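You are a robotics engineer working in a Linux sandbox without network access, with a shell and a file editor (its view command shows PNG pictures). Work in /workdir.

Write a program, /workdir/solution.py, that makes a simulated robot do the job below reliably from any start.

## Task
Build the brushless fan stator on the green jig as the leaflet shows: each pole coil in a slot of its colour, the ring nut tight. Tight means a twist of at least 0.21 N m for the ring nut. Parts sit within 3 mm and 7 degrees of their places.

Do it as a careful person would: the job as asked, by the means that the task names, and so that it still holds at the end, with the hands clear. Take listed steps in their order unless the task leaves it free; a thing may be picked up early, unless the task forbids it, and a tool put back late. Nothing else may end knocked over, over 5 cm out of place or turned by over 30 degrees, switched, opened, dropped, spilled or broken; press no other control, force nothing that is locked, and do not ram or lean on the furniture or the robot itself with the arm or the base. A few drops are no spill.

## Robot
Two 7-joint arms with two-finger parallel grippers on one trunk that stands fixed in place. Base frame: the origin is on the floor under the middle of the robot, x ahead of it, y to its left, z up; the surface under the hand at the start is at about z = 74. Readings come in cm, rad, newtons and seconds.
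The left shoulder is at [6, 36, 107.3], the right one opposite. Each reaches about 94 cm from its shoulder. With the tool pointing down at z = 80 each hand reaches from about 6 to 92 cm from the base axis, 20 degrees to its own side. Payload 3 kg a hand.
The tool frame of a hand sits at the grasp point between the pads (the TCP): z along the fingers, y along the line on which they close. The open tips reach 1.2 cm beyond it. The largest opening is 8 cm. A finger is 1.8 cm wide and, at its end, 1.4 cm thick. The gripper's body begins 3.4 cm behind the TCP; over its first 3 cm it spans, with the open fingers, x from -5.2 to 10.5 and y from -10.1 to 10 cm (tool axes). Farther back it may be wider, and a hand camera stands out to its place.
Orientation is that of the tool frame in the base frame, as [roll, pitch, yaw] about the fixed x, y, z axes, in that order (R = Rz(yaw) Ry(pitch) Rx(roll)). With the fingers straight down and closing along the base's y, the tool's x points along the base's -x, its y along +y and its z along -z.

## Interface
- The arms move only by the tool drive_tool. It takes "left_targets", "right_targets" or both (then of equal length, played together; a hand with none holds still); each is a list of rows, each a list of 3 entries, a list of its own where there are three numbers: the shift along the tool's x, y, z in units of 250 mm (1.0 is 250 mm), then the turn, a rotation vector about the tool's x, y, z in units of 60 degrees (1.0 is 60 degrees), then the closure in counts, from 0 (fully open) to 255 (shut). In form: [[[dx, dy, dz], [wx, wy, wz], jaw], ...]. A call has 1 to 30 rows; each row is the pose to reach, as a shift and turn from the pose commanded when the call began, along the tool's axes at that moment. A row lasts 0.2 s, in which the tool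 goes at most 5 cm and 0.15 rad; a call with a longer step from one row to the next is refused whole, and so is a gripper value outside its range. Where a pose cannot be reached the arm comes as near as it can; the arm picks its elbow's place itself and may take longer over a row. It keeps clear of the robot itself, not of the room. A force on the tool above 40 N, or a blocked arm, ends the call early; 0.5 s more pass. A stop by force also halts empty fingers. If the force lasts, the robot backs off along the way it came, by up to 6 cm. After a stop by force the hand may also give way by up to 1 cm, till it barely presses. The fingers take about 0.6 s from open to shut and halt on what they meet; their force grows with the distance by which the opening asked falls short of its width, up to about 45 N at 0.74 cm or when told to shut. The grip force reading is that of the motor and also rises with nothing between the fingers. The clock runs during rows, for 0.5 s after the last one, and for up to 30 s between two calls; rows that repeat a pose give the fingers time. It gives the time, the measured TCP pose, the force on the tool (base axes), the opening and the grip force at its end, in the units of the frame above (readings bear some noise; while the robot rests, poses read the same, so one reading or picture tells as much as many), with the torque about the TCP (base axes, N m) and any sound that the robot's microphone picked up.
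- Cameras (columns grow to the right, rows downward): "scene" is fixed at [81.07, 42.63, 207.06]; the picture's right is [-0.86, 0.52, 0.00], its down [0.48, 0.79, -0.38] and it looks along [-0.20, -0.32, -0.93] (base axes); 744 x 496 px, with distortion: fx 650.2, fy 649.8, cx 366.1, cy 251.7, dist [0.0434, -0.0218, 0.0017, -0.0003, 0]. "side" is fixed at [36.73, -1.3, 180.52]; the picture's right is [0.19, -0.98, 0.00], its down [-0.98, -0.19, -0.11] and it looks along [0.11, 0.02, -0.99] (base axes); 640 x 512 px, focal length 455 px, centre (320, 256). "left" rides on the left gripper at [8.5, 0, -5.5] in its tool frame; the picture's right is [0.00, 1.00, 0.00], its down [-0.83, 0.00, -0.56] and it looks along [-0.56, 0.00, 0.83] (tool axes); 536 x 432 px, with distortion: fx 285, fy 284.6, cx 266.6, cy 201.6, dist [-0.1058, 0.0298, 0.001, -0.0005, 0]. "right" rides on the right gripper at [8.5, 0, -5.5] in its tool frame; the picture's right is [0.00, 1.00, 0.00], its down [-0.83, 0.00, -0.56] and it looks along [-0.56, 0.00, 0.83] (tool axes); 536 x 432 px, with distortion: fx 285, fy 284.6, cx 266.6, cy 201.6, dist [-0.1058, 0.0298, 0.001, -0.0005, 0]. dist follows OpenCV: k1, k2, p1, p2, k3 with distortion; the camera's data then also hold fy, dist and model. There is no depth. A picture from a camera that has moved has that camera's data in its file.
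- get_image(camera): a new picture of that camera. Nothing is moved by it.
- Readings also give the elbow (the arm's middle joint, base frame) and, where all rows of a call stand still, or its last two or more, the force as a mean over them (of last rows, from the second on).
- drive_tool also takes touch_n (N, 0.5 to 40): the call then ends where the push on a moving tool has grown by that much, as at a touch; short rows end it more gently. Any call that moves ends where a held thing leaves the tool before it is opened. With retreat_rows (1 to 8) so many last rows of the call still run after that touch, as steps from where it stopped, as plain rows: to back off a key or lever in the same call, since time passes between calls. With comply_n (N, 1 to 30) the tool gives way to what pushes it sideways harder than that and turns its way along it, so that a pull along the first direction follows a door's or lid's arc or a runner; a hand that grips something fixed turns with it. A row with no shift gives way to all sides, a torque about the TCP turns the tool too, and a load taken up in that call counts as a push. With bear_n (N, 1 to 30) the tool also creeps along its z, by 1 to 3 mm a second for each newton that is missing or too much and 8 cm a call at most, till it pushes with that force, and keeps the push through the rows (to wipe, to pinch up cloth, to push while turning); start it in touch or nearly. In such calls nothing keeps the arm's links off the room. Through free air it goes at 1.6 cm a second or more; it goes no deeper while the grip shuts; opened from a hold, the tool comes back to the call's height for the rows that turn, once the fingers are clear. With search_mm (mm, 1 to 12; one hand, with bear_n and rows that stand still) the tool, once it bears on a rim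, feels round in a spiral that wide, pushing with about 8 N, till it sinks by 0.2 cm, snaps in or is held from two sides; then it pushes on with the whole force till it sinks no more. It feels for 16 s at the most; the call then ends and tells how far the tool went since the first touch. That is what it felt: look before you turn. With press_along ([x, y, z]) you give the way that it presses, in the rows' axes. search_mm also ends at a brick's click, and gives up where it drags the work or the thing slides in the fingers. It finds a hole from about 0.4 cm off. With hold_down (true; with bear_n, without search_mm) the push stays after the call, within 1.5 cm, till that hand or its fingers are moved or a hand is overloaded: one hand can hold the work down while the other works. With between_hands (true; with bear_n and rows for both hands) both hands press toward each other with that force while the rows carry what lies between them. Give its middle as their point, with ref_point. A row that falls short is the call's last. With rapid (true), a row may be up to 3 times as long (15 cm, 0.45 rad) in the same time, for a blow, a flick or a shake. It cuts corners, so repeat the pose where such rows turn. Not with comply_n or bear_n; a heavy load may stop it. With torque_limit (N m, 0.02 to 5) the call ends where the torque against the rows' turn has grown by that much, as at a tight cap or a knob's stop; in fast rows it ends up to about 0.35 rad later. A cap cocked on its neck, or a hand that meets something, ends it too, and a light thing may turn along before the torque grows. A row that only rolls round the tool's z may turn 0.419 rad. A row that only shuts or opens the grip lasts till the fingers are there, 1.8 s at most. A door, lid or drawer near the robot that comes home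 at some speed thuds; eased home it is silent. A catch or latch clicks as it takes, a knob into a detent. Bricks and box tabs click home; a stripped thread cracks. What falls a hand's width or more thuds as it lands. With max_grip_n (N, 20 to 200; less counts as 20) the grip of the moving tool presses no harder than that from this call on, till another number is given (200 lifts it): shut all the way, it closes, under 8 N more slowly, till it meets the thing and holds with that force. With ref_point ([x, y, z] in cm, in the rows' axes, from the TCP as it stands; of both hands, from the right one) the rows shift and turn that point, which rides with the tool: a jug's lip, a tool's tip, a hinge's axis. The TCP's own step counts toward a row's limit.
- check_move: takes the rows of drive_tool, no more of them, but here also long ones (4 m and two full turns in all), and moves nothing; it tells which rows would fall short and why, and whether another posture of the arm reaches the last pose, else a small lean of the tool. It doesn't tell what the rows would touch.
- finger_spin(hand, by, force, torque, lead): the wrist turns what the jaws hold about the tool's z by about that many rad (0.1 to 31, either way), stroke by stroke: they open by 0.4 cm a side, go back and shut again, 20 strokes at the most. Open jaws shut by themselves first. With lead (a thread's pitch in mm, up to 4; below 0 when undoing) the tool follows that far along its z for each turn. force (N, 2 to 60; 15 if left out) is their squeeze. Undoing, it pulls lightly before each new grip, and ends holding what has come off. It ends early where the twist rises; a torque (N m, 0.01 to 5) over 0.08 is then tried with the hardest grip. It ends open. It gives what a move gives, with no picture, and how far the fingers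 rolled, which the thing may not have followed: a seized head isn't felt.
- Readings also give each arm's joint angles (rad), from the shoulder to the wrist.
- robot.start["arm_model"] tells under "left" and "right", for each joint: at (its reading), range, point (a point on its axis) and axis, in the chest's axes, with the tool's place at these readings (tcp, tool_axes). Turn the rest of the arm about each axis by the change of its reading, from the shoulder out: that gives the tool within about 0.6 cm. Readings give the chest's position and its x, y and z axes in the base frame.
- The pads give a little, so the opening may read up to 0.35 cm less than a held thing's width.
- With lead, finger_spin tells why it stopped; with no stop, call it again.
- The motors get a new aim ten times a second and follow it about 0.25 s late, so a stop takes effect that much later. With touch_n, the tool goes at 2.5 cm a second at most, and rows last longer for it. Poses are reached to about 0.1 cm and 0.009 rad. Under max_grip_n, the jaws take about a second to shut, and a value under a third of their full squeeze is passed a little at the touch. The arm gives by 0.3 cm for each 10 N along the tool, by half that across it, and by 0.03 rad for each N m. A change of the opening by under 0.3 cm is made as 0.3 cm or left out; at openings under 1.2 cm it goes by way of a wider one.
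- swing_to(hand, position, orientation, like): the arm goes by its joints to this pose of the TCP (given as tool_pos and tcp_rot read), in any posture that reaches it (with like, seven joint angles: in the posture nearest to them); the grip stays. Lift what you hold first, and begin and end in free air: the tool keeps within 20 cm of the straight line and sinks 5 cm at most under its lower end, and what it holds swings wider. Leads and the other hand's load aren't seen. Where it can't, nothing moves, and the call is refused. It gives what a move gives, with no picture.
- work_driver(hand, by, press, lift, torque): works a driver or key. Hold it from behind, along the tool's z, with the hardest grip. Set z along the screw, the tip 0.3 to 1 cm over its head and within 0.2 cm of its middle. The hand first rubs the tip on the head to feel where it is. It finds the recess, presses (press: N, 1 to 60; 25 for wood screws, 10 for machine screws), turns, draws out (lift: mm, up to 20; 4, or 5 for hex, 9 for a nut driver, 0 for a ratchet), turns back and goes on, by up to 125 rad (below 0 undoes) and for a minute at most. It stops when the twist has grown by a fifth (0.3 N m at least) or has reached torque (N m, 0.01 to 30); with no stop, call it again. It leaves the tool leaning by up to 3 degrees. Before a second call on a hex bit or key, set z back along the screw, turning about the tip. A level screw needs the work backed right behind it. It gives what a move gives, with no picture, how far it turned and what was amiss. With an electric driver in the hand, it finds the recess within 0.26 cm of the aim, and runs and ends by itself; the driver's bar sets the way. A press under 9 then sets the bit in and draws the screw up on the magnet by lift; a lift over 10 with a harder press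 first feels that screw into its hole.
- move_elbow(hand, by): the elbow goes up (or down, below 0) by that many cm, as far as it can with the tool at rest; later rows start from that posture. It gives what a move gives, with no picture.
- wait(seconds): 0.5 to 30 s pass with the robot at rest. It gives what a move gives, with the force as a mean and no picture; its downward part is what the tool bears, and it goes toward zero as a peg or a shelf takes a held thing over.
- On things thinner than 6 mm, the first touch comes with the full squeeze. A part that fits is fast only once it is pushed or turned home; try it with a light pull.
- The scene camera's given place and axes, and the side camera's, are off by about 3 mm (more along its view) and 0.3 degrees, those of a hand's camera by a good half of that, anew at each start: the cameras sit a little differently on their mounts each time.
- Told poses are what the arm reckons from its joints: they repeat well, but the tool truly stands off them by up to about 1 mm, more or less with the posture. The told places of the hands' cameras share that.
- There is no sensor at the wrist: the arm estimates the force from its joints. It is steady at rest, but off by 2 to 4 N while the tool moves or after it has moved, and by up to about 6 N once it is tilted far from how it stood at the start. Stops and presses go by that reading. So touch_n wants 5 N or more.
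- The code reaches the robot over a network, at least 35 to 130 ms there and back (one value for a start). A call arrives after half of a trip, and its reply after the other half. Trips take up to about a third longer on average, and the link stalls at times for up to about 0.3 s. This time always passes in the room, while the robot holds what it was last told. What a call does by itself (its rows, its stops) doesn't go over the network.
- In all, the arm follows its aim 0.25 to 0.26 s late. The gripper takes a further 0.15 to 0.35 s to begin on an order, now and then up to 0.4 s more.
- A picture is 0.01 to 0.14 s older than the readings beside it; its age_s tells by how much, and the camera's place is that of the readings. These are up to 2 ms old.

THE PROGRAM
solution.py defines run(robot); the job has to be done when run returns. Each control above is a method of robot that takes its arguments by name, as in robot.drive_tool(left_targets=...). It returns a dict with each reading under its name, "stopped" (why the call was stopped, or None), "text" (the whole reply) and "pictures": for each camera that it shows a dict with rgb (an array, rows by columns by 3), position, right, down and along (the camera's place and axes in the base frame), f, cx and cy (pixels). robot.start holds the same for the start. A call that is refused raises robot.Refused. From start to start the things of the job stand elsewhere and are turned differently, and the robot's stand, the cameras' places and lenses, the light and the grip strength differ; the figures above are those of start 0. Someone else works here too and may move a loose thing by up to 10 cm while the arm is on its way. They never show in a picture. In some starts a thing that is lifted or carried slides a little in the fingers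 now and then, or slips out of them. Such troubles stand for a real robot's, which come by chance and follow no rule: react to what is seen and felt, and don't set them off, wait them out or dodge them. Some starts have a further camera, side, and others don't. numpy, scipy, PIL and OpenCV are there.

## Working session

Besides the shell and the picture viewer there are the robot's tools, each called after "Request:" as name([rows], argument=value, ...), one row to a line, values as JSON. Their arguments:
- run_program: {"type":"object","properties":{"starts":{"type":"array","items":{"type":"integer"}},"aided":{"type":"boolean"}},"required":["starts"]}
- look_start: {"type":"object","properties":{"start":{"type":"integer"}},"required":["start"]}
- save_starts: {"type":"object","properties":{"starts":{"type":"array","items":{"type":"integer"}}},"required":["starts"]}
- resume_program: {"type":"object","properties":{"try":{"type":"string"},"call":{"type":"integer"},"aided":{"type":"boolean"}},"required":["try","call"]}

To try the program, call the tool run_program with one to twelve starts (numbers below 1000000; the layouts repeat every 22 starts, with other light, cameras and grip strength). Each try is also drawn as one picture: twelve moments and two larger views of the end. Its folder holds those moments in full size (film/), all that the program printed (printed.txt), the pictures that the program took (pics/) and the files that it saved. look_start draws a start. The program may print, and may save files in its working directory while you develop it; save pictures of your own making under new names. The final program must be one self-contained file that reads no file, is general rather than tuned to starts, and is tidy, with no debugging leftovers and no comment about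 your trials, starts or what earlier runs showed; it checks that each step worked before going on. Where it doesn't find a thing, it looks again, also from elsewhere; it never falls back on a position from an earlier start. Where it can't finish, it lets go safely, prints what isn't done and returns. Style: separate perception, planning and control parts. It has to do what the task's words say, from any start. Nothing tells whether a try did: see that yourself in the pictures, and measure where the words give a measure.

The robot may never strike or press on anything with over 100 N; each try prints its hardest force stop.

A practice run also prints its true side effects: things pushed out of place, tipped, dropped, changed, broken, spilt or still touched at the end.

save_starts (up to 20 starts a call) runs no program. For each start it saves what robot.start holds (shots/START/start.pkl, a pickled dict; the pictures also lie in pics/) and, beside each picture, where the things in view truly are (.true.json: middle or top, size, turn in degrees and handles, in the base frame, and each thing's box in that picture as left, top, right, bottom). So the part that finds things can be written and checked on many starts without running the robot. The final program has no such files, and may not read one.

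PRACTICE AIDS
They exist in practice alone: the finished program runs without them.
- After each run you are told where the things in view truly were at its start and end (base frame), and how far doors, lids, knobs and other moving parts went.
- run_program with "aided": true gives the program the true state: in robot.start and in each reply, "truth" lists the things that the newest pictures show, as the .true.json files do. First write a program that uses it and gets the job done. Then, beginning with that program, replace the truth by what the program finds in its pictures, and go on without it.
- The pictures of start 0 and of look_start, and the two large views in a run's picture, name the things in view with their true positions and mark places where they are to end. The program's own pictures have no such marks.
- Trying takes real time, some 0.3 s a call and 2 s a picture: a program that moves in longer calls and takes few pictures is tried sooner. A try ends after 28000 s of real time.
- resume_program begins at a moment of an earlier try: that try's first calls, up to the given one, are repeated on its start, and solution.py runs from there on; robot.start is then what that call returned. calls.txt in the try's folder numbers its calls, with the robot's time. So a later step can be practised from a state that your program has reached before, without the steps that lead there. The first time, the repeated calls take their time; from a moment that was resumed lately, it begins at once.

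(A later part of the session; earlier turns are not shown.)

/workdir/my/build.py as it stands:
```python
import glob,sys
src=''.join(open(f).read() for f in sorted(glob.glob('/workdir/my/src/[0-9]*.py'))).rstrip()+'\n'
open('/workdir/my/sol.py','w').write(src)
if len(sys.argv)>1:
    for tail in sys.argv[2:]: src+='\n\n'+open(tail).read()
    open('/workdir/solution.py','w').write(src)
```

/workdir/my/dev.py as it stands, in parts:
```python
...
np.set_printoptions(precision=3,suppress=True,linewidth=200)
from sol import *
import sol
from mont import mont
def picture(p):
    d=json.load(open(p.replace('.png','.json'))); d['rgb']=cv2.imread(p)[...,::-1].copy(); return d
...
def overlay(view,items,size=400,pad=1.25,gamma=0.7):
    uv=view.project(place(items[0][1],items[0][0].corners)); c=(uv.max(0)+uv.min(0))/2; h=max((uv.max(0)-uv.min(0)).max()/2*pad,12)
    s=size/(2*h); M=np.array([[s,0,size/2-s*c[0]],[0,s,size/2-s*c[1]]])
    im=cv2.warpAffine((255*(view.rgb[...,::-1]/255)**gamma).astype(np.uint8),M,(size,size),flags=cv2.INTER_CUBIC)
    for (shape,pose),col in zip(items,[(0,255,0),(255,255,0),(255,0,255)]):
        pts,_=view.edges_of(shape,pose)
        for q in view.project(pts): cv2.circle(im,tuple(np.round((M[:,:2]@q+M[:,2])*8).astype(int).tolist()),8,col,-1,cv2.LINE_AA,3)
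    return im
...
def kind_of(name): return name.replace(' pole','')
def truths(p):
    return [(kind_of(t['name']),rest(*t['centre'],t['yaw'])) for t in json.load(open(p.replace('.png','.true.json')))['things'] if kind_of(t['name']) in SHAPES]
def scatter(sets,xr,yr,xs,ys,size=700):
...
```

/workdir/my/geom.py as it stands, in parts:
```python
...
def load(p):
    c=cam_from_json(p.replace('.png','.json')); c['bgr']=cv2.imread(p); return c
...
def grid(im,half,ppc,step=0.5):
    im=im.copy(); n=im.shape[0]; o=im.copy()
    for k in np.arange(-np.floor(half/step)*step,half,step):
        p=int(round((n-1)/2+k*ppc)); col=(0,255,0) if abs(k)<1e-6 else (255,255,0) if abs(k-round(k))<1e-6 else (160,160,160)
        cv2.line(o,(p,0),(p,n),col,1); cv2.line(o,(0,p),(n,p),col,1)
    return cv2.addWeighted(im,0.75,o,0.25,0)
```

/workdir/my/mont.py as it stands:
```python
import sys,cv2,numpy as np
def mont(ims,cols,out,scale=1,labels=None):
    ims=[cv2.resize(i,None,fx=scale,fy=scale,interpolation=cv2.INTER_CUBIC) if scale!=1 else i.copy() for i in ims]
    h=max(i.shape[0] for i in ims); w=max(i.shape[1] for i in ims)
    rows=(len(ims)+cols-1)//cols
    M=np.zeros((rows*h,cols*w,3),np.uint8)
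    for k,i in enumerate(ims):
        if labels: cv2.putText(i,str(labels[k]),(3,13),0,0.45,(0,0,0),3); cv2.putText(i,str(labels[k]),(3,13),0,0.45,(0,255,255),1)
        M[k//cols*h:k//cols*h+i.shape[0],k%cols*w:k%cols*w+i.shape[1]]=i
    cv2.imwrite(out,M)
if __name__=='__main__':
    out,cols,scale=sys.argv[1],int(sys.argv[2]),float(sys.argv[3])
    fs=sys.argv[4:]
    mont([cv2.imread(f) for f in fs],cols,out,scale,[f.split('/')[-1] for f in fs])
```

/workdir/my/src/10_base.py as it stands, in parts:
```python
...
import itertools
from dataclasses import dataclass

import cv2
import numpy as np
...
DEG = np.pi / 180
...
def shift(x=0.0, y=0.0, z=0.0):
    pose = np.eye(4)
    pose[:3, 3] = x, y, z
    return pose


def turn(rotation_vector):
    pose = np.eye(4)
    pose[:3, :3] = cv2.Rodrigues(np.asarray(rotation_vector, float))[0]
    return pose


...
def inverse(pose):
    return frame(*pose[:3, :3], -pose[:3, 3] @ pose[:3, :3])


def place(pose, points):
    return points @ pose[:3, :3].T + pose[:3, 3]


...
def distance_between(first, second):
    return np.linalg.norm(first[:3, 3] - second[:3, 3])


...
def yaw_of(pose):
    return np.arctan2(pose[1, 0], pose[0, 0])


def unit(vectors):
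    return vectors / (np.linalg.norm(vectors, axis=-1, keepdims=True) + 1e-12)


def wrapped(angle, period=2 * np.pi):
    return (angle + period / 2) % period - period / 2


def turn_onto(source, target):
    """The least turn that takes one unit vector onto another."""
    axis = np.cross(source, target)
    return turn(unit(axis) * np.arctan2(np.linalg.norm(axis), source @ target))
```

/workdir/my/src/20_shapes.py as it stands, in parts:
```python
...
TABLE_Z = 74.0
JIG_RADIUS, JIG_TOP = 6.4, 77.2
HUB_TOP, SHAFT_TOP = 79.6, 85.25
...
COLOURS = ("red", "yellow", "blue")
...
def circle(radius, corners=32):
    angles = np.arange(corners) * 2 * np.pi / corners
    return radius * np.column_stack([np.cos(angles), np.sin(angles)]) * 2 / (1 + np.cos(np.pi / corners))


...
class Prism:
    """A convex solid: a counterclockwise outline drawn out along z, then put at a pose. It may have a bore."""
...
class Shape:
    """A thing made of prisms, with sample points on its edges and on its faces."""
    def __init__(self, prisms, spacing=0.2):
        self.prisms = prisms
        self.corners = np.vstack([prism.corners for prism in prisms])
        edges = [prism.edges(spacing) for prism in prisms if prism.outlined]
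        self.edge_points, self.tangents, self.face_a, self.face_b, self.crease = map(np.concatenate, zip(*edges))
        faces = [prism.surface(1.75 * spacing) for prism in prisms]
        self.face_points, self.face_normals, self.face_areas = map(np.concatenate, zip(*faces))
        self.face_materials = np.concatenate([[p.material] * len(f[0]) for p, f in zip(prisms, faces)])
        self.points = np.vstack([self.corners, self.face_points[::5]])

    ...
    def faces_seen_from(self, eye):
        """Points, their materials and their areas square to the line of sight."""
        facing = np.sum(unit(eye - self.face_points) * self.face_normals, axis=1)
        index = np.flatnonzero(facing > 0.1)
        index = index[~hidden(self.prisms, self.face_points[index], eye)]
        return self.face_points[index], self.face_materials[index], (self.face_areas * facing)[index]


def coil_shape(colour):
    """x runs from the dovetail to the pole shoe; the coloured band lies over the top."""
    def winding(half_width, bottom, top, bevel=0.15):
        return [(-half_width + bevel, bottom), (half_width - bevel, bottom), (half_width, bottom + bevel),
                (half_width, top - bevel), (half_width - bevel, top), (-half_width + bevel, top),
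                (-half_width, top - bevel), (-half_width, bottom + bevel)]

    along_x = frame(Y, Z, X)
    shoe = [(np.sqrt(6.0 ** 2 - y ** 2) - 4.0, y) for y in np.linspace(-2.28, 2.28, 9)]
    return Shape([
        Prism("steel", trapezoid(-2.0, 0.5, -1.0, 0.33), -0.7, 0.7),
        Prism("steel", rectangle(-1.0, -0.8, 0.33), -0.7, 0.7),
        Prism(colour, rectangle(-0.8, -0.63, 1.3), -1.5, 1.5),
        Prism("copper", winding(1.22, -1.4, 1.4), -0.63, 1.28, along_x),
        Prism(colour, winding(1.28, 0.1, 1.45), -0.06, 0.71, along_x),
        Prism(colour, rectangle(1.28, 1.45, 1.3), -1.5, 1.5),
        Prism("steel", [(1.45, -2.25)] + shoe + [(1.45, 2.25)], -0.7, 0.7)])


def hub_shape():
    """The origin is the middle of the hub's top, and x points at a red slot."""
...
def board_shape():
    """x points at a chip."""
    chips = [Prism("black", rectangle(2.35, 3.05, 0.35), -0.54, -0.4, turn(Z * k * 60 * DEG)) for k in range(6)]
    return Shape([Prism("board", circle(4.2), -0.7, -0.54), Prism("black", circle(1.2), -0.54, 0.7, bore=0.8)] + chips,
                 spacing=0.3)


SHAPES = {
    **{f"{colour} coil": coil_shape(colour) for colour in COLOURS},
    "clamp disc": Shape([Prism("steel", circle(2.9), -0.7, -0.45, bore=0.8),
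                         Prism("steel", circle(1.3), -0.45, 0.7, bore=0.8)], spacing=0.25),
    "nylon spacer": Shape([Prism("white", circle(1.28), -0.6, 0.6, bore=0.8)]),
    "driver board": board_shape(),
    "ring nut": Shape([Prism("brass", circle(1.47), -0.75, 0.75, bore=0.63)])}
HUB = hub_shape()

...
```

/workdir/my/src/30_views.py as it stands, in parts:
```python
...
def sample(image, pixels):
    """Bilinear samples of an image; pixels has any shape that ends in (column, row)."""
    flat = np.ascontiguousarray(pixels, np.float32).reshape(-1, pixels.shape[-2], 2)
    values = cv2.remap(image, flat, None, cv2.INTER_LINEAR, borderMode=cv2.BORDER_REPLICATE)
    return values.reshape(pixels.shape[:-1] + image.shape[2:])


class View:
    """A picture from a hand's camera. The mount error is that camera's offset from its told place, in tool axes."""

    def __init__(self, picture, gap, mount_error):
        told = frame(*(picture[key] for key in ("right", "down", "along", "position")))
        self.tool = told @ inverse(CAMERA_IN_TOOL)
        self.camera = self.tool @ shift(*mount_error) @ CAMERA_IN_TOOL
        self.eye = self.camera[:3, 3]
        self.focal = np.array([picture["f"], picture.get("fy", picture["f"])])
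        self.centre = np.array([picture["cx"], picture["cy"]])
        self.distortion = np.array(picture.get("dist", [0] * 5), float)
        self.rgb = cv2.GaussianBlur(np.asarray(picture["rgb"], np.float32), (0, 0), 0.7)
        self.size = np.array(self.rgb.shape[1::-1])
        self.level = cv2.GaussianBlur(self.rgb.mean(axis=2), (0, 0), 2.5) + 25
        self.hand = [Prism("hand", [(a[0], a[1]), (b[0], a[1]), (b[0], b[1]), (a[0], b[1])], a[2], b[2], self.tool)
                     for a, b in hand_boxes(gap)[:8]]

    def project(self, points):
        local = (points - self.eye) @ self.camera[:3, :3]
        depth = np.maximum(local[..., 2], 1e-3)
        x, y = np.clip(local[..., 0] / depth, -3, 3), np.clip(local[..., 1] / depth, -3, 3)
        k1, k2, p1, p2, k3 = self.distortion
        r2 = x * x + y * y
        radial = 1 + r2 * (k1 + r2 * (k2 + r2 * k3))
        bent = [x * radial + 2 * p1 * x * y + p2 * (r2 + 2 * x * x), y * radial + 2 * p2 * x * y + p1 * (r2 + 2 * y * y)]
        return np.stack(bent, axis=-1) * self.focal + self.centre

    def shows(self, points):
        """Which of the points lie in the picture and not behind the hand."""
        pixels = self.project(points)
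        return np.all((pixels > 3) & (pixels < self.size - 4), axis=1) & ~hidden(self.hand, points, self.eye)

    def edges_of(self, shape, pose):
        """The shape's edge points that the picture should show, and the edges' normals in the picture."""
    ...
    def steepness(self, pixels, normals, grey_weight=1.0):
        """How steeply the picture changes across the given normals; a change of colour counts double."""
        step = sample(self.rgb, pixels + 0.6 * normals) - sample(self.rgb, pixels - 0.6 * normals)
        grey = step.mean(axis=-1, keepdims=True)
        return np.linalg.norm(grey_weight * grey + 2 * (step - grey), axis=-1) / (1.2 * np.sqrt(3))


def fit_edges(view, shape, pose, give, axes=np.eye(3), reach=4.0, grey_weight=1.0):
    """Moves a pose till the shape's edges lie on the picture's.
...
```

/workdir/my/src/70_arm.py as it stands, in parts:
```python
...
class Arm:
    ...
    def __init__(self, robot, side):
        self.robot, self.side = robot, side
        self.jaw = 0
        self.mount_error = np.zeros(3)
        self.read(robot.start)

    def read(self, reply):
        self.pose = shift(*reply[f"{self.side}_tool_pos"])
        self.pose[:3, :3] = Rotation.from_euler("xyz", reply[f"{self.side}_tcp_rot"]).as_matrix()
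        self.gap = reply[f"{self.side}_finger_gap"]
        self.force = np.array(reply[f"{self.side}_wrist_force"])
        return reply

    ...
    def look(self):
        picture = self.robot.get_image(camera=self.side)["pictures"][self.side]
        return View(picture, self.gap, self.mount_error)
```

View /workdir/my/a.png

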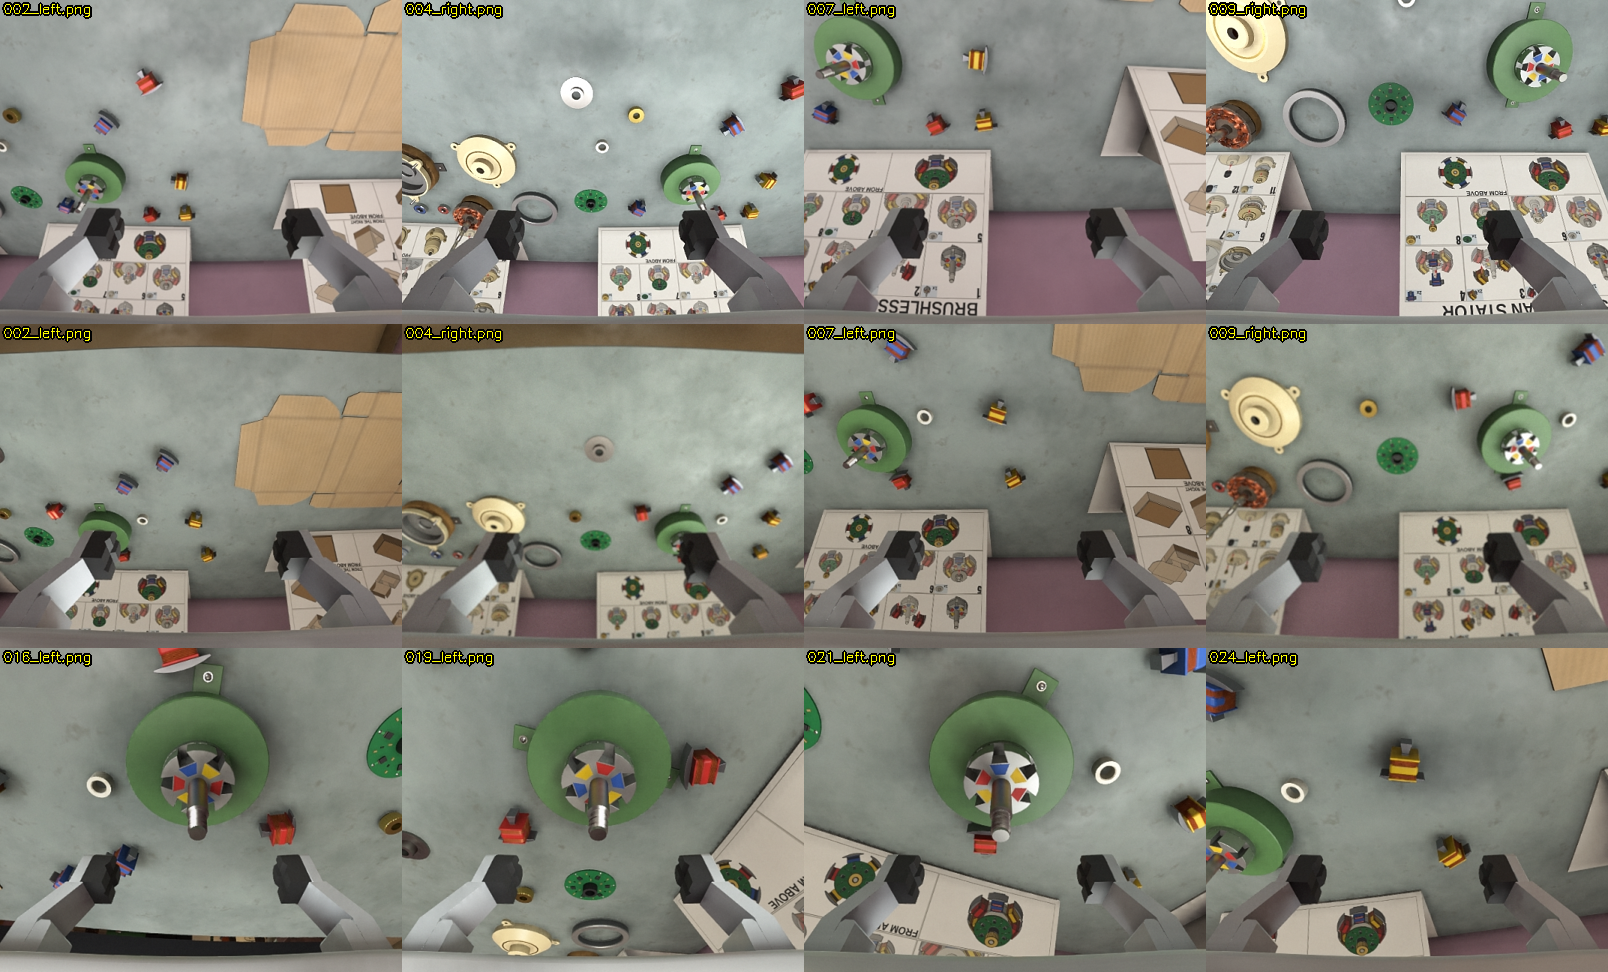

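```bash
cd /workdir; python3 - <<'E'
p='my/src/10_base.py'; s=open(p).read()
s=s.replace("from dataclasses import dataclass\n","from dataclasses import dataclass\nfrom functools import cached_property\n")
s+='''
def ramp(value, low, high):
    return np.clip((value - low) / (high - low), 0, 1)

'''
open(p,'w').write(s)

p='my/src/20_shapes.py'; s=open(p).read()
a=s.index("SHAPES = {"); b=s.index("HUB = hub_shape()")
s=s[:a]+'''@dataclass(frozen=True, eq=False)
class Kind:
    """A kind of part. Its pose has the origin at its middle, and z up when it stands as it is to be fitted."""
    name: str
    shape: Shape
    signature: str          # the material that tells it from the other things
    radius: float           # of the patch of that material
    period: float           # the turn about z after which it looks the same; 0 if round
    rests: tuple            # the directions that can point down when it lies on a table, the right one first
    seat_z: float           # the height of its middle in the finished stator
    width: float            # as the fingers hold it for fitting

    @property
    def is_coil(self):
        return self.signature in COLOURS

    def resting(self, rest, yaw, xy, floor=TABLE_Z):
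        pose = turn(Z * yaw) @ (turn(X * np.pi) if rest[2] > 0.99 else turn_onto(unit(np.array(rest, float)), -Z))
        return shift(*xy, floor - place(pose, self.shape.corners)[:, 2].min()) @ pose


COIL_RESTS = (-Z, X, (-0.38, 0.925, 0), (-0.38, -0.925, 0), -X, Z)
COILS = [Kind(f"{colour} coil", coil_shape(colour), colour, 1.4, 360 * DEG, COIL_RESTS, 78.9, 2.67)
         for colour in COLOURS]
DISC = Kind("clamp disc", Shape([Prism("steel", circle(2.9), -0.7, -0.45, bore=0.8),
                                 Prism("steel", circle(1.3), -0.45, 0.7, bore=0.8)], spacing=0.25),
            "steel", 2.6, 0, (-Z, Z), 80.3, 2.5)
SPACER = Kind("nylon spacer", Shape([Prism("white", circle(1.28), -0.6, 0.6, bore=0.8)]),
              "white", 1.3, 0, (-Z, X), 81.6, 2.4)
BOARD = Kind("driver board", board_shape(), "board", 3.8, 60 * DEG, (-Z, Z), 82.9, 2.25)
NUT = Kind("ring nut", Shape([Prism("brass", circle(1.47), -0.75, 0.75, bore=0.63)]),
           "brass", 1.4, 0, (-Z, X), 84.35, 2.93)
KINDS = COILS + [DISC, SPACER, BOARD, NUT]
LEAFLET_ORDER = [coil for coil in COILS for _ in range(2)] + [DISC, SPACER, BOARD, NUT]
'''+s[b:]
s=s.replace("np.linspace(-2.28, 2.28, 9)","np.linspace(-2.28, 2.28, 10)")
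open(p,'w').write(s)

p='my/src/30_views.py'; s=open(p).read()
s=s.replace('''class View:
    """A picture from a hand's camera. The mount error is that camera's offset from its told place, in tool axes."""

    def __init__(self, picture, gap, mount_error):
''','''def chroma(rgb):
    """Red and blue against green, as one complex number: its angle is the hue and its size the saturation."""
    logs = np.log(rgb + 0.08)
    return logs[..., 0] - logs[..., 1] + 1j * (logs[..., 2] - logs[..., 1])


def table_colour(picture):
    """The commonest colour in the upper half of a picture that looks down on the table."""
    rgb = cv2.blur(np.asarray(picture["rgb"], np.float32), (5, 5))
    pixels = rgb[:len(rgb) // 2:3, ::3].reshape(-1, 3)
    colour = np.median(pixels, axis=0)
    for tolerance in (0.2, 0.1, 0.06, 0.06):
        colour = np.median(pixels[np.abs(chroma(pixels / colour)) < tolerance], axis=0)
    return colour


# Hue and its spread in degrees, and the saturation from which it counts, all against the table's colour.
HUES = {"red": (-3, 13, 0.35), "copper": (-28, 22, 0.3), "yellow": (-78, 14, 0.35), "brass": (-68, 18, 0.16),
        "blue": (100, 35, 0.22), "board": (-149, 13, 0.2), "jig": (-124, 13, 0.16)}


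class View:
    """A picture from a hand's camera. The mount error is that camera's offset from its told place, in tool axes."""

    def __init__(self, picture, gap, mount_error, table):
''')
s=s.replace('''        self.rgb = cv2.GaussianBlur(np.asarray(picture["rgb"], np.float32), (0, 0), 0.7)
''','''        self.rgb = cv2.GaussianBlur(np.asarray(picture["rgb"], np.float32), (0, 0), 0.7) / np.float32(table)
''')
s=s.replace("(0, 0), 2.5) + 25","(0, 0), 2.5) + 0.18")
s=s.replace('''    def project(self, points):''','''    @cached_property
    def likeness(self):
        """For each material, how much each pixel looks like it, from 0 to 1."""
        colour, smooth = chroma(self.rgb), chroma(cv2.GaussianBlur(self.rgb, (0, 0), 1.2))
        saturation, hue, grey = np.abs(colour), np.angle(colour), self.rgb.mean(axis=2)
        maps = {name: ramp(saturation, low / 2, low * 1.25) * np.exp(-(wrapped(hue - mid * DEG) / (wide * DEG)) ** 2 / 2)
                for name, (mid, wide, low) in HUES.items()}
        around = cv2.medianBlur(np.uint8(np.clip(100 * grey, 0, 255)), 91) / 100
        pale = 1 - ramp(saturation, 0.2, 0.3)
        maps["white"] = pale * ramp(grey / (around + 0.02), 1.05, 1.3)
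        maps["black"] = (1 - ramp(grey, 0.45, 0.65)) * (1 - ramp(saturation, 0.3, 0.6))
        maps["steel"] = pale * (0.4 + 0.6 * np.maximum(ramp(smooth.real, 0.03, 0.08), maps["white"]))
        maps["table"] = (1 - ramp(np.abs(smooth), 0.05, 0.09)) * (1 - ramp(grey, 1.4, 1.55)) * ramp(grey, 0.15, 0.25)
        return {name: np.float32(values) for name, values in maps.items()}

    @cached_property
    def clear(self):
        """1 where the picture isn't covered by the hand."""
        mask = np.ones(self.rgb.shape[:2], np.float32)
        for prism in self.hand[:6]:
            cv2.fillConvexPoly(mask, cv2.convexHull(np.int32(self.project(prism.corners))), 0)
        mask[int(self.project(place(self.tool, np.array([1.5, 0, -3.4])))[1]) - 6:] = 0
        mask[[0, -1]], mask[:, [0, -1]] = 0, 0
        return mask

    def project(self, points):''')
open(p,'w').write(s)

p='my/src/70_arm.py'; s=open(p).read()
s=s.replace('''        return View(picture, self.gap, self.mount_error)''','''        if self.table_colour is None:
            self.table_colour = table_colour(picture)
        return View(picture, self.gap, self.mount_error, self.table_colour)''').replace('''        self.mount_error = np.zeros(3)
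''','''        self.mount_error, self.table_colour = np.zeros(3), None
''')
open(p,'w').write(s)
E
cat > my/src/35_find.py <<'E'

@dataclass(eq=False)
class Sighting:
    kind: Kind
    pose: np.ndarray
    score: float        # the evidence, for telling which of two readings of one spot is the better
    colour: float       # how well the materials match, from 0 to 1
    outline: float      # how much of the outline is there, from 0 to 1
    shown: float        # the share of the part that the picture shows

    @property
    def position(self):
        return self.pose[:3, 3]

    @property
    def credible(self):
        return self.shown > 0.6 and self.colour > 0.4 and self.outline > 0.4


def evidence(view, shape, pose, nudges):
    """Score, colour match, outline match and share shown of a shape at a pose, for each nudge in pixels."""
    points, materials, areas = shape.faces_seen_from(place(inverse(pose), view.eye))
    points = place(pose, points)
    shown = view.shows(points)
    edge_points, normals = view.edges_of(shape, pose)
    if shown.sum() < 8 or len(edge_points) < 8:
        return np.zeros((4, len(nudges)))
    matched = np.zeros(len(nudges))
    for material in np.unique(materials[shown]):
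        chosen = shown & (materials == material)
        matched += sample(view.likeness[material], view.project(points[chosen]) + nudges[:, None]) @ areas[chosen]
    pixels = view.project(edge_points) + nudges[:, None]
    contrast = view.steepness(pixels, normals) / sample(view.level, pixels)
    outline = np.mean(contrast ** 2 / (contrast ** 2 + 0.04 ** 2), axis=1)
    area = areas[shown].sum()
    score = (matched - 0.4 * area) + 0.4 * (outline - 0.3) * len(edge_points) * shape.spacing
    return np.array([score, matched / area, outline, np.full(len(nudges), area / areas.sum())])


def judge(view, kind, pose):
    return Sighting(kind, pose, *evidence(view, kind.shape, pose, np.zeros((1, 2)))[:, 0])


def best_placing(view, shape, poses, within, axes=(X, Y)):
    """Slides each pose along two axes to where it matches best; returns them best first."""
    steps = np.array(list(itertools.product(np.linspace(-within, within, 11), repeat=2))) @ np.array(axes)
    placed = []
    for pose in poses:
        scores = evidence(view, shape, pose, view.project(pose[:3, 3] + steps) - view.project(pose[:3, 3]))[0]
        placed.append((scores.max(), shift(*steps[scores.argmax()]) @ pose))
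    return [pose for _, pose in sorted(placed, key=lambda entry: -entry[0])]


ON_TABLE = (1, 1, 0.01, 0.002, 0.002, 0.3)


def examine(view, kind, xy, rests, floor=TABLE_Z):
    """The pose in which a part of this kind best explains the picture near a spot."""
    poses = []
    for rest in rests:
        period = kind.period if abs(rest[2]) > 0.99 or kind.is_coil else np.pi
        poses += [kind.resting(rest, yaw, xy, floor) for yaw in np.arange(0, max(period, 0.1), 15 * DEG)]
    likeliest = best_placing(view, kind.shape, poses, 1.0)[:2 + 2 * len(rests)]
    fitted = [judge(view, kind, fit_edges(view, kind.shape, pose, ON_TABLE, reach=3)) for pose in likeliest]
    return max(fitted, key=lambda sighting: sighting.score)


class Grid:
    """Cells on a level plane; rows run along x and columns along y."""
    CELL = 0.25

    def __init__(self, low, high):
        self.xs, self.ys = (np.arange(a, b, self.CELL) for a, b in zip(low, high))
        self.xy = np.stack(np.meshgrid(self.xs, self.ys, indexing="ij"), axis=-1)

    def pixels(self, view, z):
        return view.project(np.dstack([self.xy, np.full(self.xy.shape[:2], z)]))

    def disc(self, radius):
        size = 2 * int(radius / self.CELL) + 1
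        return cv2.getStructuringElement(cv2.MORPH_ELLIPSE, (size, size))

    def peaks(self, values, radius, least):
        """The spots where the mean of the values within a radius peaks, highest first."""
        mean = cv2.filter2D(values, -1, self.disc(radius) / self.disc(radius).sum())
        mean = cv2.GaussianBlur(mean, (0, 0), 1.5)
        found = (mean > least) & (mean >= cv2.dilate(mean, self.disc(radius + 1)))
        return self.xy[found][np.argsort(-mean[found])]


def likely_spots(view, kind, grid, floor=TABLE_Z):
    pixels = grid.pixels(view, floor + (1.9 if kind.is_coil else 0.7))
    signature = sample(view.likeness[kind.signature], pixels)
    if kind.is_coil:
        signature += 0.7 * sample(view.likeness["copper"], pixels) * cv2.dilate(signature, grid.disc(0.8))
    elif kind is DISC:
        signature = ramp(signature, 0.4, 1)
    return grid.peaks(signature * sample(view.clear, pixels), kind.radius, 0.22)


def weed(sightings):
    """Of sightings that claim the same spot, keeps the best."""
    kept = []
    for sighting in sorted(sightings, key=lambda s: -s.score):
        if all(np.linalg.norm(sighting.position - other.position) > 0.9 * max(sighting.kind.radius, other.kind.radius) + 1
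               for other in kept):
            kept.append(sighting)
    return kept


def find_hub(views, grid):
    """The hub is where the jig's green rings the six coloured patches. Returns its pose, or None."""
    best, best_score = None, 1.0
    for view in views:
        pixels = grid.pixels(view, JIG_TOP - 0.5)
        for xy in grid.peaks(sample(view.likeness["jig"] * view.clear, pixels), JIG_RADIUS, 0.3)[:2]:
            poses = [shift(*xy, HUB_TOP) @ turn(Z * yaw) for yaw in np.arange(0, np.pi, 12 * DEG)]
            pose = best_placing(view, HUB, best_placing(view, HUB, poses, 2.0)[:4], 0.4)[0]
            score = evidence(view, HUB, pose, np.zeros((1, 2)))[0, 0]
            if score > best_score:
                best, best_score = fit_edges(view, HUB, pose, ON_TABLE, reach=2, grey_weight=0), score
    return best


class TableMap:
    """Where the table is bare, and where it ends at the foot of a leaflet or the wall, from several views."""

    def __init__(self, views, grid):
        self.grid = grid
        self.bare = np.zeros(grid.xy.shape[:2], np.uint8)
        for view in views:
            pixels = grid.pixels(view, TABLE_Z)
            bare = np.uint8(sample(view.likeness["table"] * view.clear, pixels) > 0.5)
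            self.bare |= cv2.morphologyEx(bare, cv2.MORPH_OPEN, grid.disc(1.0))
        wide = np.ones((int(9 / grid.CELL),) * 2, np.uint8)
        covered = cv2.morphologyEx(1 - self.bare, cv2.MORPH_OPEN, wide)
        self.back_x = grid.xs[-1] - grid.CELL * np.cumprod(covered[::-1], axis=0).sum(axis=0)

    def back_at(self, y):
        return np.interp(y, self.grid.ys, self.back_x)

E
python3 - <<'E'
p='/workdir/my/src/20_shapes.py'; s=open(p).read()
s=s.replace("        self.prisms = prisms\n","        self.prisms, self.spacing = prisms, spacing\n"); open(p,'w').write(s)
p='/workdir/my/dev.py'; s=open(p).read()
s=s.replace("(255*(view.rgb[...,::-1]/255)**gamma).astype(np.uint8)","(255*np.clip(view.rgb[...,::-1]*.55,0,1)**gamma).astype(np.uint8)")
s=s.replace("from sol import *\n","from sol import *\nKIND={k.name:k for k in KINDS}\n").replace("in SHAPES]","in KIND]")
s+='''
def run_pics(run): return [f for f in sorted(glob.glob(f'/workdir/runs/{run}/pics/*.png'),key=lambda f:int(os.path.basename(f).split('_')[0])) if not os.path.basename(f).startswith('000_')]
def side_of(f): return 'left' if 'left' in os.path.basename(f) else 'right'
def layout(s):
    L=pickle.load(open('/workdir/my/layouts.pkl','rb'))[s%22]
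    return [(kind_of(t['name']),rest(*t['centre'],t['yaw'])) for t in L.values() if kind_of(t['name']) in KIND or t['name']=='stator hub']
def plain_views(run):
    tc={}; out=[]
    for f in run_pics(run):
        p=picture(f); s=side_of(f)
        if s not in tc: tc[s]=table_colour(p)
        out.append(View(p,8,np.zeros(3),tc[s]))
    return out
'''
open(p,'w').write(s)
E
cd my; python3 build.py; cat > t7.py <<'E'
from dev import *
ims=[]
for run in sys.argv[1:]:
    V=plain_views(run); g=Grid((30,-66),(122,56)); t=time.time()
    hub=find_hub(V[:4],g); print('hub',hub[:3,3],yaw_of(hub)/DEG,round(time.time()-t,1))
    M=TableMap(V[:4],g)
    im=cv2.cvtColor(M.bare*200,cv2.COLOR_GRAY2BGR)
    for j,x in enumerate(M.back_x): cv2.circle(im,(j,int((x-30)*4)),1,(0,0,255))
    ims.append(im); S=[]; t=time.time()
    for v in V[:4]:
        for k in KINDS:
            for xy in likely_spots(v,k,g):
                if xy[0]<M.back_at(xy[1])-1 and np.linalg.norm(xy-hub[:2,3])>6.5: S.append(examine(v,k,xy,k.rests[:1]))
    T=layout(int(run.split('start')[1])); print(len(S),round(time.time()-t,1))
    for s in weed([s for s in S if s.credible]):
        n,P=min(T,key=lambda t:distance_between(t[1],s.pose)); d=distance_between(P,s.pose)
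        print(f'{s.kind.name:13}',s.position[:2].round(1),np.round([s.score,s.colour,s.outline,s.shown],2),'FALSE '+n*int(d<2) if d>1.5 or n!=s.kind.name else f'{d:.2f} {wrapped(yaw_of(P)-yaw_of(s.pose),s.kind.period or 1e-9)/DEG:.0f}')
mont(ims,3,'a.png')
E
python3 t7.py 008_start3 008_start5
```

```text
hub [65.33  -1.745 79.6  ] 90.14207203409096 1.1
504 23.5
driver board  [ 74.4 -24.8] [46.76  0.9   0.92  1.  ] 0.18 -0
red coil      [78.   8.7] [21.04  0.78  0.89  1.  ] 0.22 1
yellow coil   [76.9 18.2] [20.88  0.62  0.93  1.  ] 0.26 1
clamp disc    [ 46.3 -26.6] [20.85  0.94  0.76  1.  ] 0.19 -0
red coil      [43.5 13. ] [20.08  0.79  0.84  1.  ] 0.23 -2
yellow coil   [65.9 17.3] [19.83  0.55  0.88  1.  ] 0.31 2
blue coil     [ 75.1 -12.8] [19.02  0.57  0.89  1.  ] 0.14 -0
blue coil     [52.1  3.3] [18.82  0.55  0.89  1.  ] 0.18 1
red coil      [90.   4.2] [16.39  0.52  0.82  1.  ] FALSE 
red coil      [ 81.2 -56.8] [15.44  0.64  0.74  1.  ] FALSE 
red coil      [ 79.1 -60.3] [15.19  0.55  0.8   1.  ] FALSE 
red coil      [107.6   0.8] [14.83  0.6   0.74  1.  ] FALSE 
red coil      [112.   -3.8] [14.28  0.42  0.73  1.  ] FALSE 
red coil      [ 76.9 -56. ] [13.46  0.57  0.82  1.  ] FALSE 
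clamp disc    [ 64.7 -50.8] [12.99  0.86  0.59  1.  ] FALSE 
blue coil     [88.   7.8] [12.32  0.49  0.8   1.  ] FALSE 
yellow coil   [108.1  -6.7] [12.12  0.47  0.71  1.  ] FALSE 
clamp disc    [87.2  2.5] [12.04  0.97  0.51  1.  ] FALSE 
red coil      [ 75.6 -59.1] [11.9   0.68  0.7   0.83] FALSE 
red coil      [98.6  1.5] [11.87  0.53  0.67  0.96] FALSE 
clamp disc    [99.8 -3.3] [11.53  0.94  0.52  0.9 ] FALSE 
clamp disc    [ 96.3 -18.6] [10.03  0.91  0.42  1.  ] FALSE 
red coil      [105.   30.2] [9.96 0.41 0.68 1.  ] FALSE 
red coil      [103.   23.5] [9.95 0.49 0.64 1.  ] FALSE 
clamp disc    [114.9   0.2] [9.88 0.69 0.69 1.  ] FALSE 
clamp disc    [ 63.8 -67.5] [9.54 0.8  0.6  0.89] FALSE 
clamp disc    [107.8  -3. ] [9.51 0.97 0.44 1.  ] FALSE 
clamp disc    [110.   31.8] [9.3  0.92 0.45 1.  ] FALSE 
yellow coil   [102.5   2.7] [8.9  0.56 0.63 1.  ] FALSE 
red coil      [ 75.9 -63.7] [7.98 0.45 0.64 1.  ] FALSE 
yellow coil   [ 49.9 -15.8] [7.98 0.44 0.62 1.  ] FALSE ring nut
ring nut      [79.3 19.8] [7.01 0.91 0.89 1.  ] FALSE 
yellow coil   [ 61.9 -60.7] [6.63 0.47 0.53 1.  ] FALSE 
ring nut      [67.9 18.9] [6.6  0.86 0.86 1.  ] FALSE 
nylon spacer  [ 57.2 -22. ] [4.97 0.48 0.93 1.  ] 0.14 0
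ring nut      [ 61.1 -47.4] [4.55 0.87 0.52 1.  ] FALSE 
clamp disc    [ 83.6 -42.8] [4.53 0.59 0.46 0.81] FALSE 
ring nut      [ 63.9 -63.4] [4.12 0.7  0.64 1.  ] FALSE 
ring nut      [94.4  5.6] [4.09 0.57 0.76 1.  ] FALSE 
nylon spacer  [119.8   2.1] [4.04 0.87 0.58 1.  ] FALSE 
nylon spacer  [111.3   1.4] [2.93 0.88 0.42 1.  ] FALSE 
ring nut      [ 73.9 -54.9] [2.82 0.56 0.58 1.  ] FALSE 
nylon spacer  [77.2 54.2] [2.19 0.87 0.47 0.68] FALSE 
ring nut      [102.9  29.7] [2.18 0.41 0.64 1.  ] FALSE 
ring nut      [ 58.1 -42.5] [2.17 0.62 0.41 1.  ] FALSE 
ring nut      [ 75.7 -53.1] [2.05 0.47 0.54 1.  ] FALSE 
nylon spacer  [117.8  -2.2] [1.65 0.66 0.46 0.77] FALSE 
nylon spacer  [83.6 43.7] [1.47 0.69 0.46 0.67] FALSE 
hub [75.577 -2.089 79.6  ] 89.70163936856409 1.0
1229 34.0
driver board  [ 80.4 -23.8] [43.14  0.87  0.9   1.  ] 0.14 -0
red coil      [ 68.1 -12.5] [21.41  0.73  0.93  1.  ] 0.28 -3
yellow coil   [70.7 20.9] [20.79  0.63  0.92  1.  ] 0.28 -1
yellow coil   [84.4 23.7] [19.37  0.59  0.91  1.  ] 0.47 2
blue coil     [60.9  6. ] [18.85  0.62  0.87  1.  ] 0.29 0
red coil      [85.4  0.5] [18.79  0.77  0.88  1.  ] 0.19 -2
blue coil     [54.9 15.1] [16.98  0.48  0.86  1.  ] 0.19 1
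clamp disc    [ 52.8 -22.6] [16.38  0.95  0.52  1.  ] 0.13 0
red coil      [ 86.3 -59.8] [14.29  0.6   0.72  1.  ] FALSE 
clamp disc    [ 76.3 -67.3] [11.15  0.9   0.55  1.  ] FALSE 
clamp disc    [93.3 45. ] [10.69  0.96  0.54  0.92] FALSE 
red coil      [ 86.8 -63.5] [9.7  0.55 0.61 1.  ] FALSE 
ring nut      [ 70.4 -28.5] [7.45 0.96 0.94 1.  ] 0.13 -0
ring nut      [87.1 26.1] [6.96 0.92 0.88 1.  ] FALSE 
ring nut      [72.7 22.7] [6.69 0.88 0.87 1.  ] FALSE 
clamp disc    [ 72.8 -50.7] [6.68 0.57 0.5  1.  ] FALSE 
clamp disc    [ 89.8 -38.6] [6.58 0.62 0.59 0.91] FALSE 
nylon spacer  [71.8  7.9] [5.53 0.65 0.92 1.  ] 0.17 0
clamp disc    [ 83.3 -40. ] [5.42 0.62 0.42 1.  ] FALSE 
clamp disc    [78.1 56.1] [5.18 0.68 0.43 0.8 ] FALSE 
ring nut      [ 74.2 -63.4] [4.05 0.78 0.55 1.  ] FALSE 
ring nut      [ 70.2 -63.6] [4.01 0.75 0.57 1.  ] FALSE 
nylon spacer  [108.   53.2] [3.7  0.91 0.53 1.  ] FALSE 
nylon spacer  [ 72.8 -65.5] [3.05 0.47 0.68 1.  ] FALSE 
ring nut      [ 85.1 -53.6] [2.25 0.55 0.49 1.  ] FALSE 
ring nut      [79.3 52.8] [1.24 0.43 0.46 1.  ] FALSE 
```

View /workdir/my/a.png

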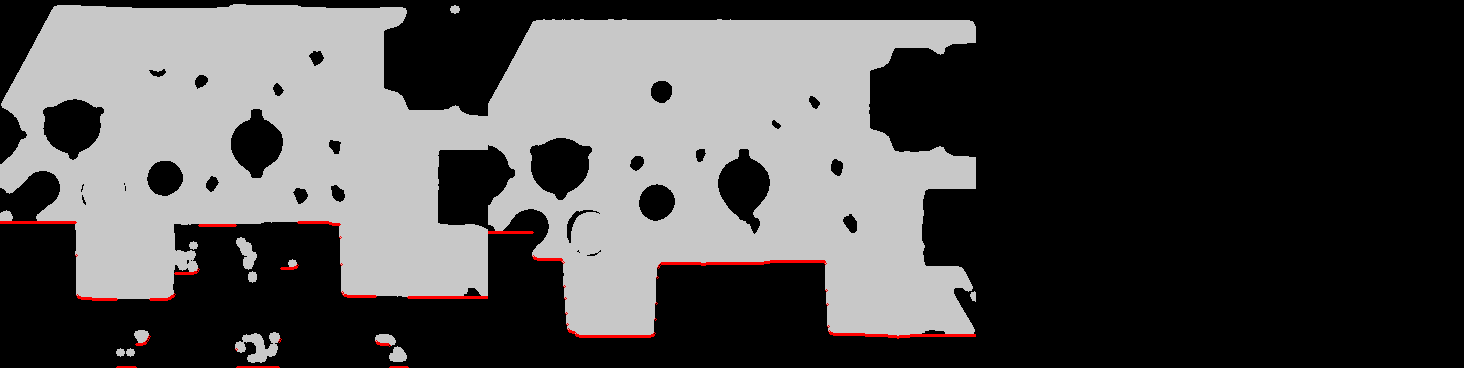

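```bash
cd /workdir; python3 - <<'E'
p='my/src/35_find.py'; s=open(p).read()
a=s.index("@dataclass(eq=False)"); b=s.index("def judge")
s=s[:a]+'''@dataclass(eq=False)
class Sighting:
    kind: Kind
    pose: np.ndarray
    score: float        # the evidence, for telling which of two readings of one spot is the better
    quality: float      # the score against that of a perfect match
    shown: float        # the share of the part that the picture shows

    @property
    def position(self):
        return self.pose[:3, 3]

    @property
    def credible(self):
        return self.shown > 0.6 and self.quality > 0.42


def evidence(view, shape, pose, nudges):
    """Score, quality and share shown of a shape at a pose, from its materials and its edges, for each pixel nudge."""
    points, materials, areas = shape.faces_seen_from(place(inverse(pose), view.eye))
    points = place(pose, points)
    shown = view.shows(points)
    edge_points, normals = view.edges_of(shape, pose)
    if shown.sum() < 8 or len(edge_points) < 8:
        return np.zeros((3, len(nudges)))
    matched = np.zeros(len(nudges))
    for material in np.unique(materials[shown]):
        chosen = shown & (materials == material)
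        matched += sample(view.likeness[material], view.project(points[chosen]) + nudges[:, None]) @ areas[chosen]
    pixels = view.project(edge_points) + nudges[:, None]
    contrast = view.steepness(pixels, normals) / sample(view.level, pixels)
    outline = np.mean(contrast ** 2 / (contrast ** 2 + 0.04 ** 2), axis=1)
    area, edge_weight = areas[shown].sum(), 0.5 * len(edge_points) * shape.spacing
    score = (matched - 0.4 * area) + (outline - 0.35) * edge_weight
    return np.array([score, score / (0.6 * area + 0.65 * edge_weight), np.full(len(nudges), area / areas.sum())])


'''+s[b:]
s=s.replace("> 0.9 * max(sighting.kind.radius, other.kind.radius) + 1\n","> max(sighting.kind.radius, other.kind.radius, 3)\n")
a=s.index("class TableMap")
s=s[:a]+'''class TableMap:
    """Where the table is bare, and where leaflets stand on it, from several views."""

    def __init__(self, views, grid):
        self.grid = grid
        self.bare, pale = np.zeros((2, *grid.xy.shape[:2]), np.uint8)
        for view in views:
            pixels = grid.pixels(view, TABLE_Z)
            bare = np.uint8(sample(view.likeness["table"] * view.clear, pixels) > 0.5)
            patches, _ = ndimage.label(cv2.morphologyEx(bare, cv2.MORPH_OPEN, grid.disc(1.0)))
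            self.bare |= (patches > 0) & (np.bincount(patches.ravel())[patches] * grid.CELL ** 2 > 150)
            pale |= sample(view.likeness["paper"] * view.clear, pixels) > 0.5
        wide = np.ones((2 * int(4.5 / grid.CELL) + 1,) * 2, np.uint8)
        sheets = pale & cv2.morphologyEx(1 - self.bare, cv2.MORPH_OPEN, wide)
        foot = np.where(sheets.any(axis=0), grid.xs[sheets.argmax(axis=0)], grid.xs[-1])
        self.foot_x = ndimage.grey_opening(ndimage.grey_closing(foot, int(12 / grid.CELL)), int(8 / grid.CELL))

    def leaflet_foot(self, y):
        return np.interp(y, self.grid.ys, self.foot_x)

    def bare_around(self, xy, radius):
        """The share of a circle that runs over bare table."""
        cells = (xy + circle(radius) - self.grid.xy[0, 0]) / self.grid.CELL
        return sample(np.float32(self.bare), cells[:, ::-1]).mean()

'''
open(p,'w').write(s)
p='my/src/30_views.py'; s=open(p).read()
s=s.replace('''        maps["table"] = (1 - ramp(np.abs(smooth), 0.05, 0.09)) * (1 - ramp(grey, 1.4, 1.55)) * ramp(grey, 0.15, 0.25)
''','''        maps["paper"] = (1 - ramp(np.abs(smooth.imag), 0.1, 0.14)) * pale * ramp(grey, 0.5, 0.7)
        plain = 1 - ramp(ndimage.gaussian_gradient_magnitude(grey, 1.0) / self.level, 0.02, 0.04)
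        maps["table"] = plain * (1 - ramp(np.abs(smooth), 0.05, 0.09)) * (grey > 0.2) * (grey < 1.5)
''')
open(p,'w').write(s)
E
cd my; python3 build.py; cat > t7.py <<'E'
from dev import *
ims=[]
for run in sys.argv[1:]:
    V=plain_views(run); g=Grid((30,-66),(122,56)); t=time.time()
    hub=find_hub(V[:4],g); print(run,'hub',hub[:3,3],yaw_of(hub)/DEG,round(time.time()-t,1))
    M=TableMap(V[:4],g)
    im=cv2.cvtColor(M.bare*200,cv2.COLOR_GRAY2BGR)
    for j,x in enumerate(M.foot_x): cv2.circle(im,(j,int((x-30)*4)),1,(0,0,255))
    ims.append(im); S=[]; t=time.time()
    for v in V[:4]:
        for k in KINDS:
            for xy in likely_spots(v,k,g):
                if M.bare_around(xy,k.radius+2.8)>0.3 and xy[0]<M.leaflet_foot(xy[1]) and np.linalg.norm(xy-hub[:2,3])>6.5: S.append(examine(v,k,xy,k.rests[:1]))
    T=layout(int(run.split('start')[1])); print(len(S),round(time.time()-t,1))
    out=[]
    for s in weed([s for s in S if s.credible]):
        n,P=min(T,key=lambda t:distance_between(t[1],s.pose)); d=distance_between(P,s.pose)
        out.append(f'{s.kind.name[:4]+s.kind.name[-4:]} {s.quality:.2f} '+(f'FALSE{s.position[:2].round()} '+n*int(d<2) if d>1.5 or n!=s.kind.name else f'{d:.1f} {wrapped(yaw_of(P)-yaw_of(s.pose),s.kind.period or 1e-9)/DEG:.0f}'))
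    print(' | '.join(out))
mont(ims,3,'a.png')
E
python3 t7.py 008_start3 008_start5
```

```text
008_start3 hub [65.33  -1.745 79.6  ] 90.14207203409096 1.1
97 9.9
drivoard 0.85 0.2 -0 | yellcoil 0.77 0.3 1 | red coil 0.78 0.2 1 | yellcoil 0.69 0.3 2 | red coil 0.73 0.2 -2 | clamdisc 0.77 0.2 -0 | bluecoil 0.70 0.1 -0 | bluecoil 0.69 0.2 1 | clamdisc 0.55 FALSE[ 65. -51.]  | red coil 0.52 FALSE[ 76. -59.]  | ring nut 0.90 0.2 -0 | ring nut 0.84 FALSE[79. 20.]  | nyloacer 0.67 0.1 0 | nyloacer 0.49 FALSE[72. -1.] 
008_start5 hub [75.577 -2.089 79.6  ] 89.70163936856409 0.9
20 2.0
red coil 0.52 FALSE[ 86. -60.] 
```

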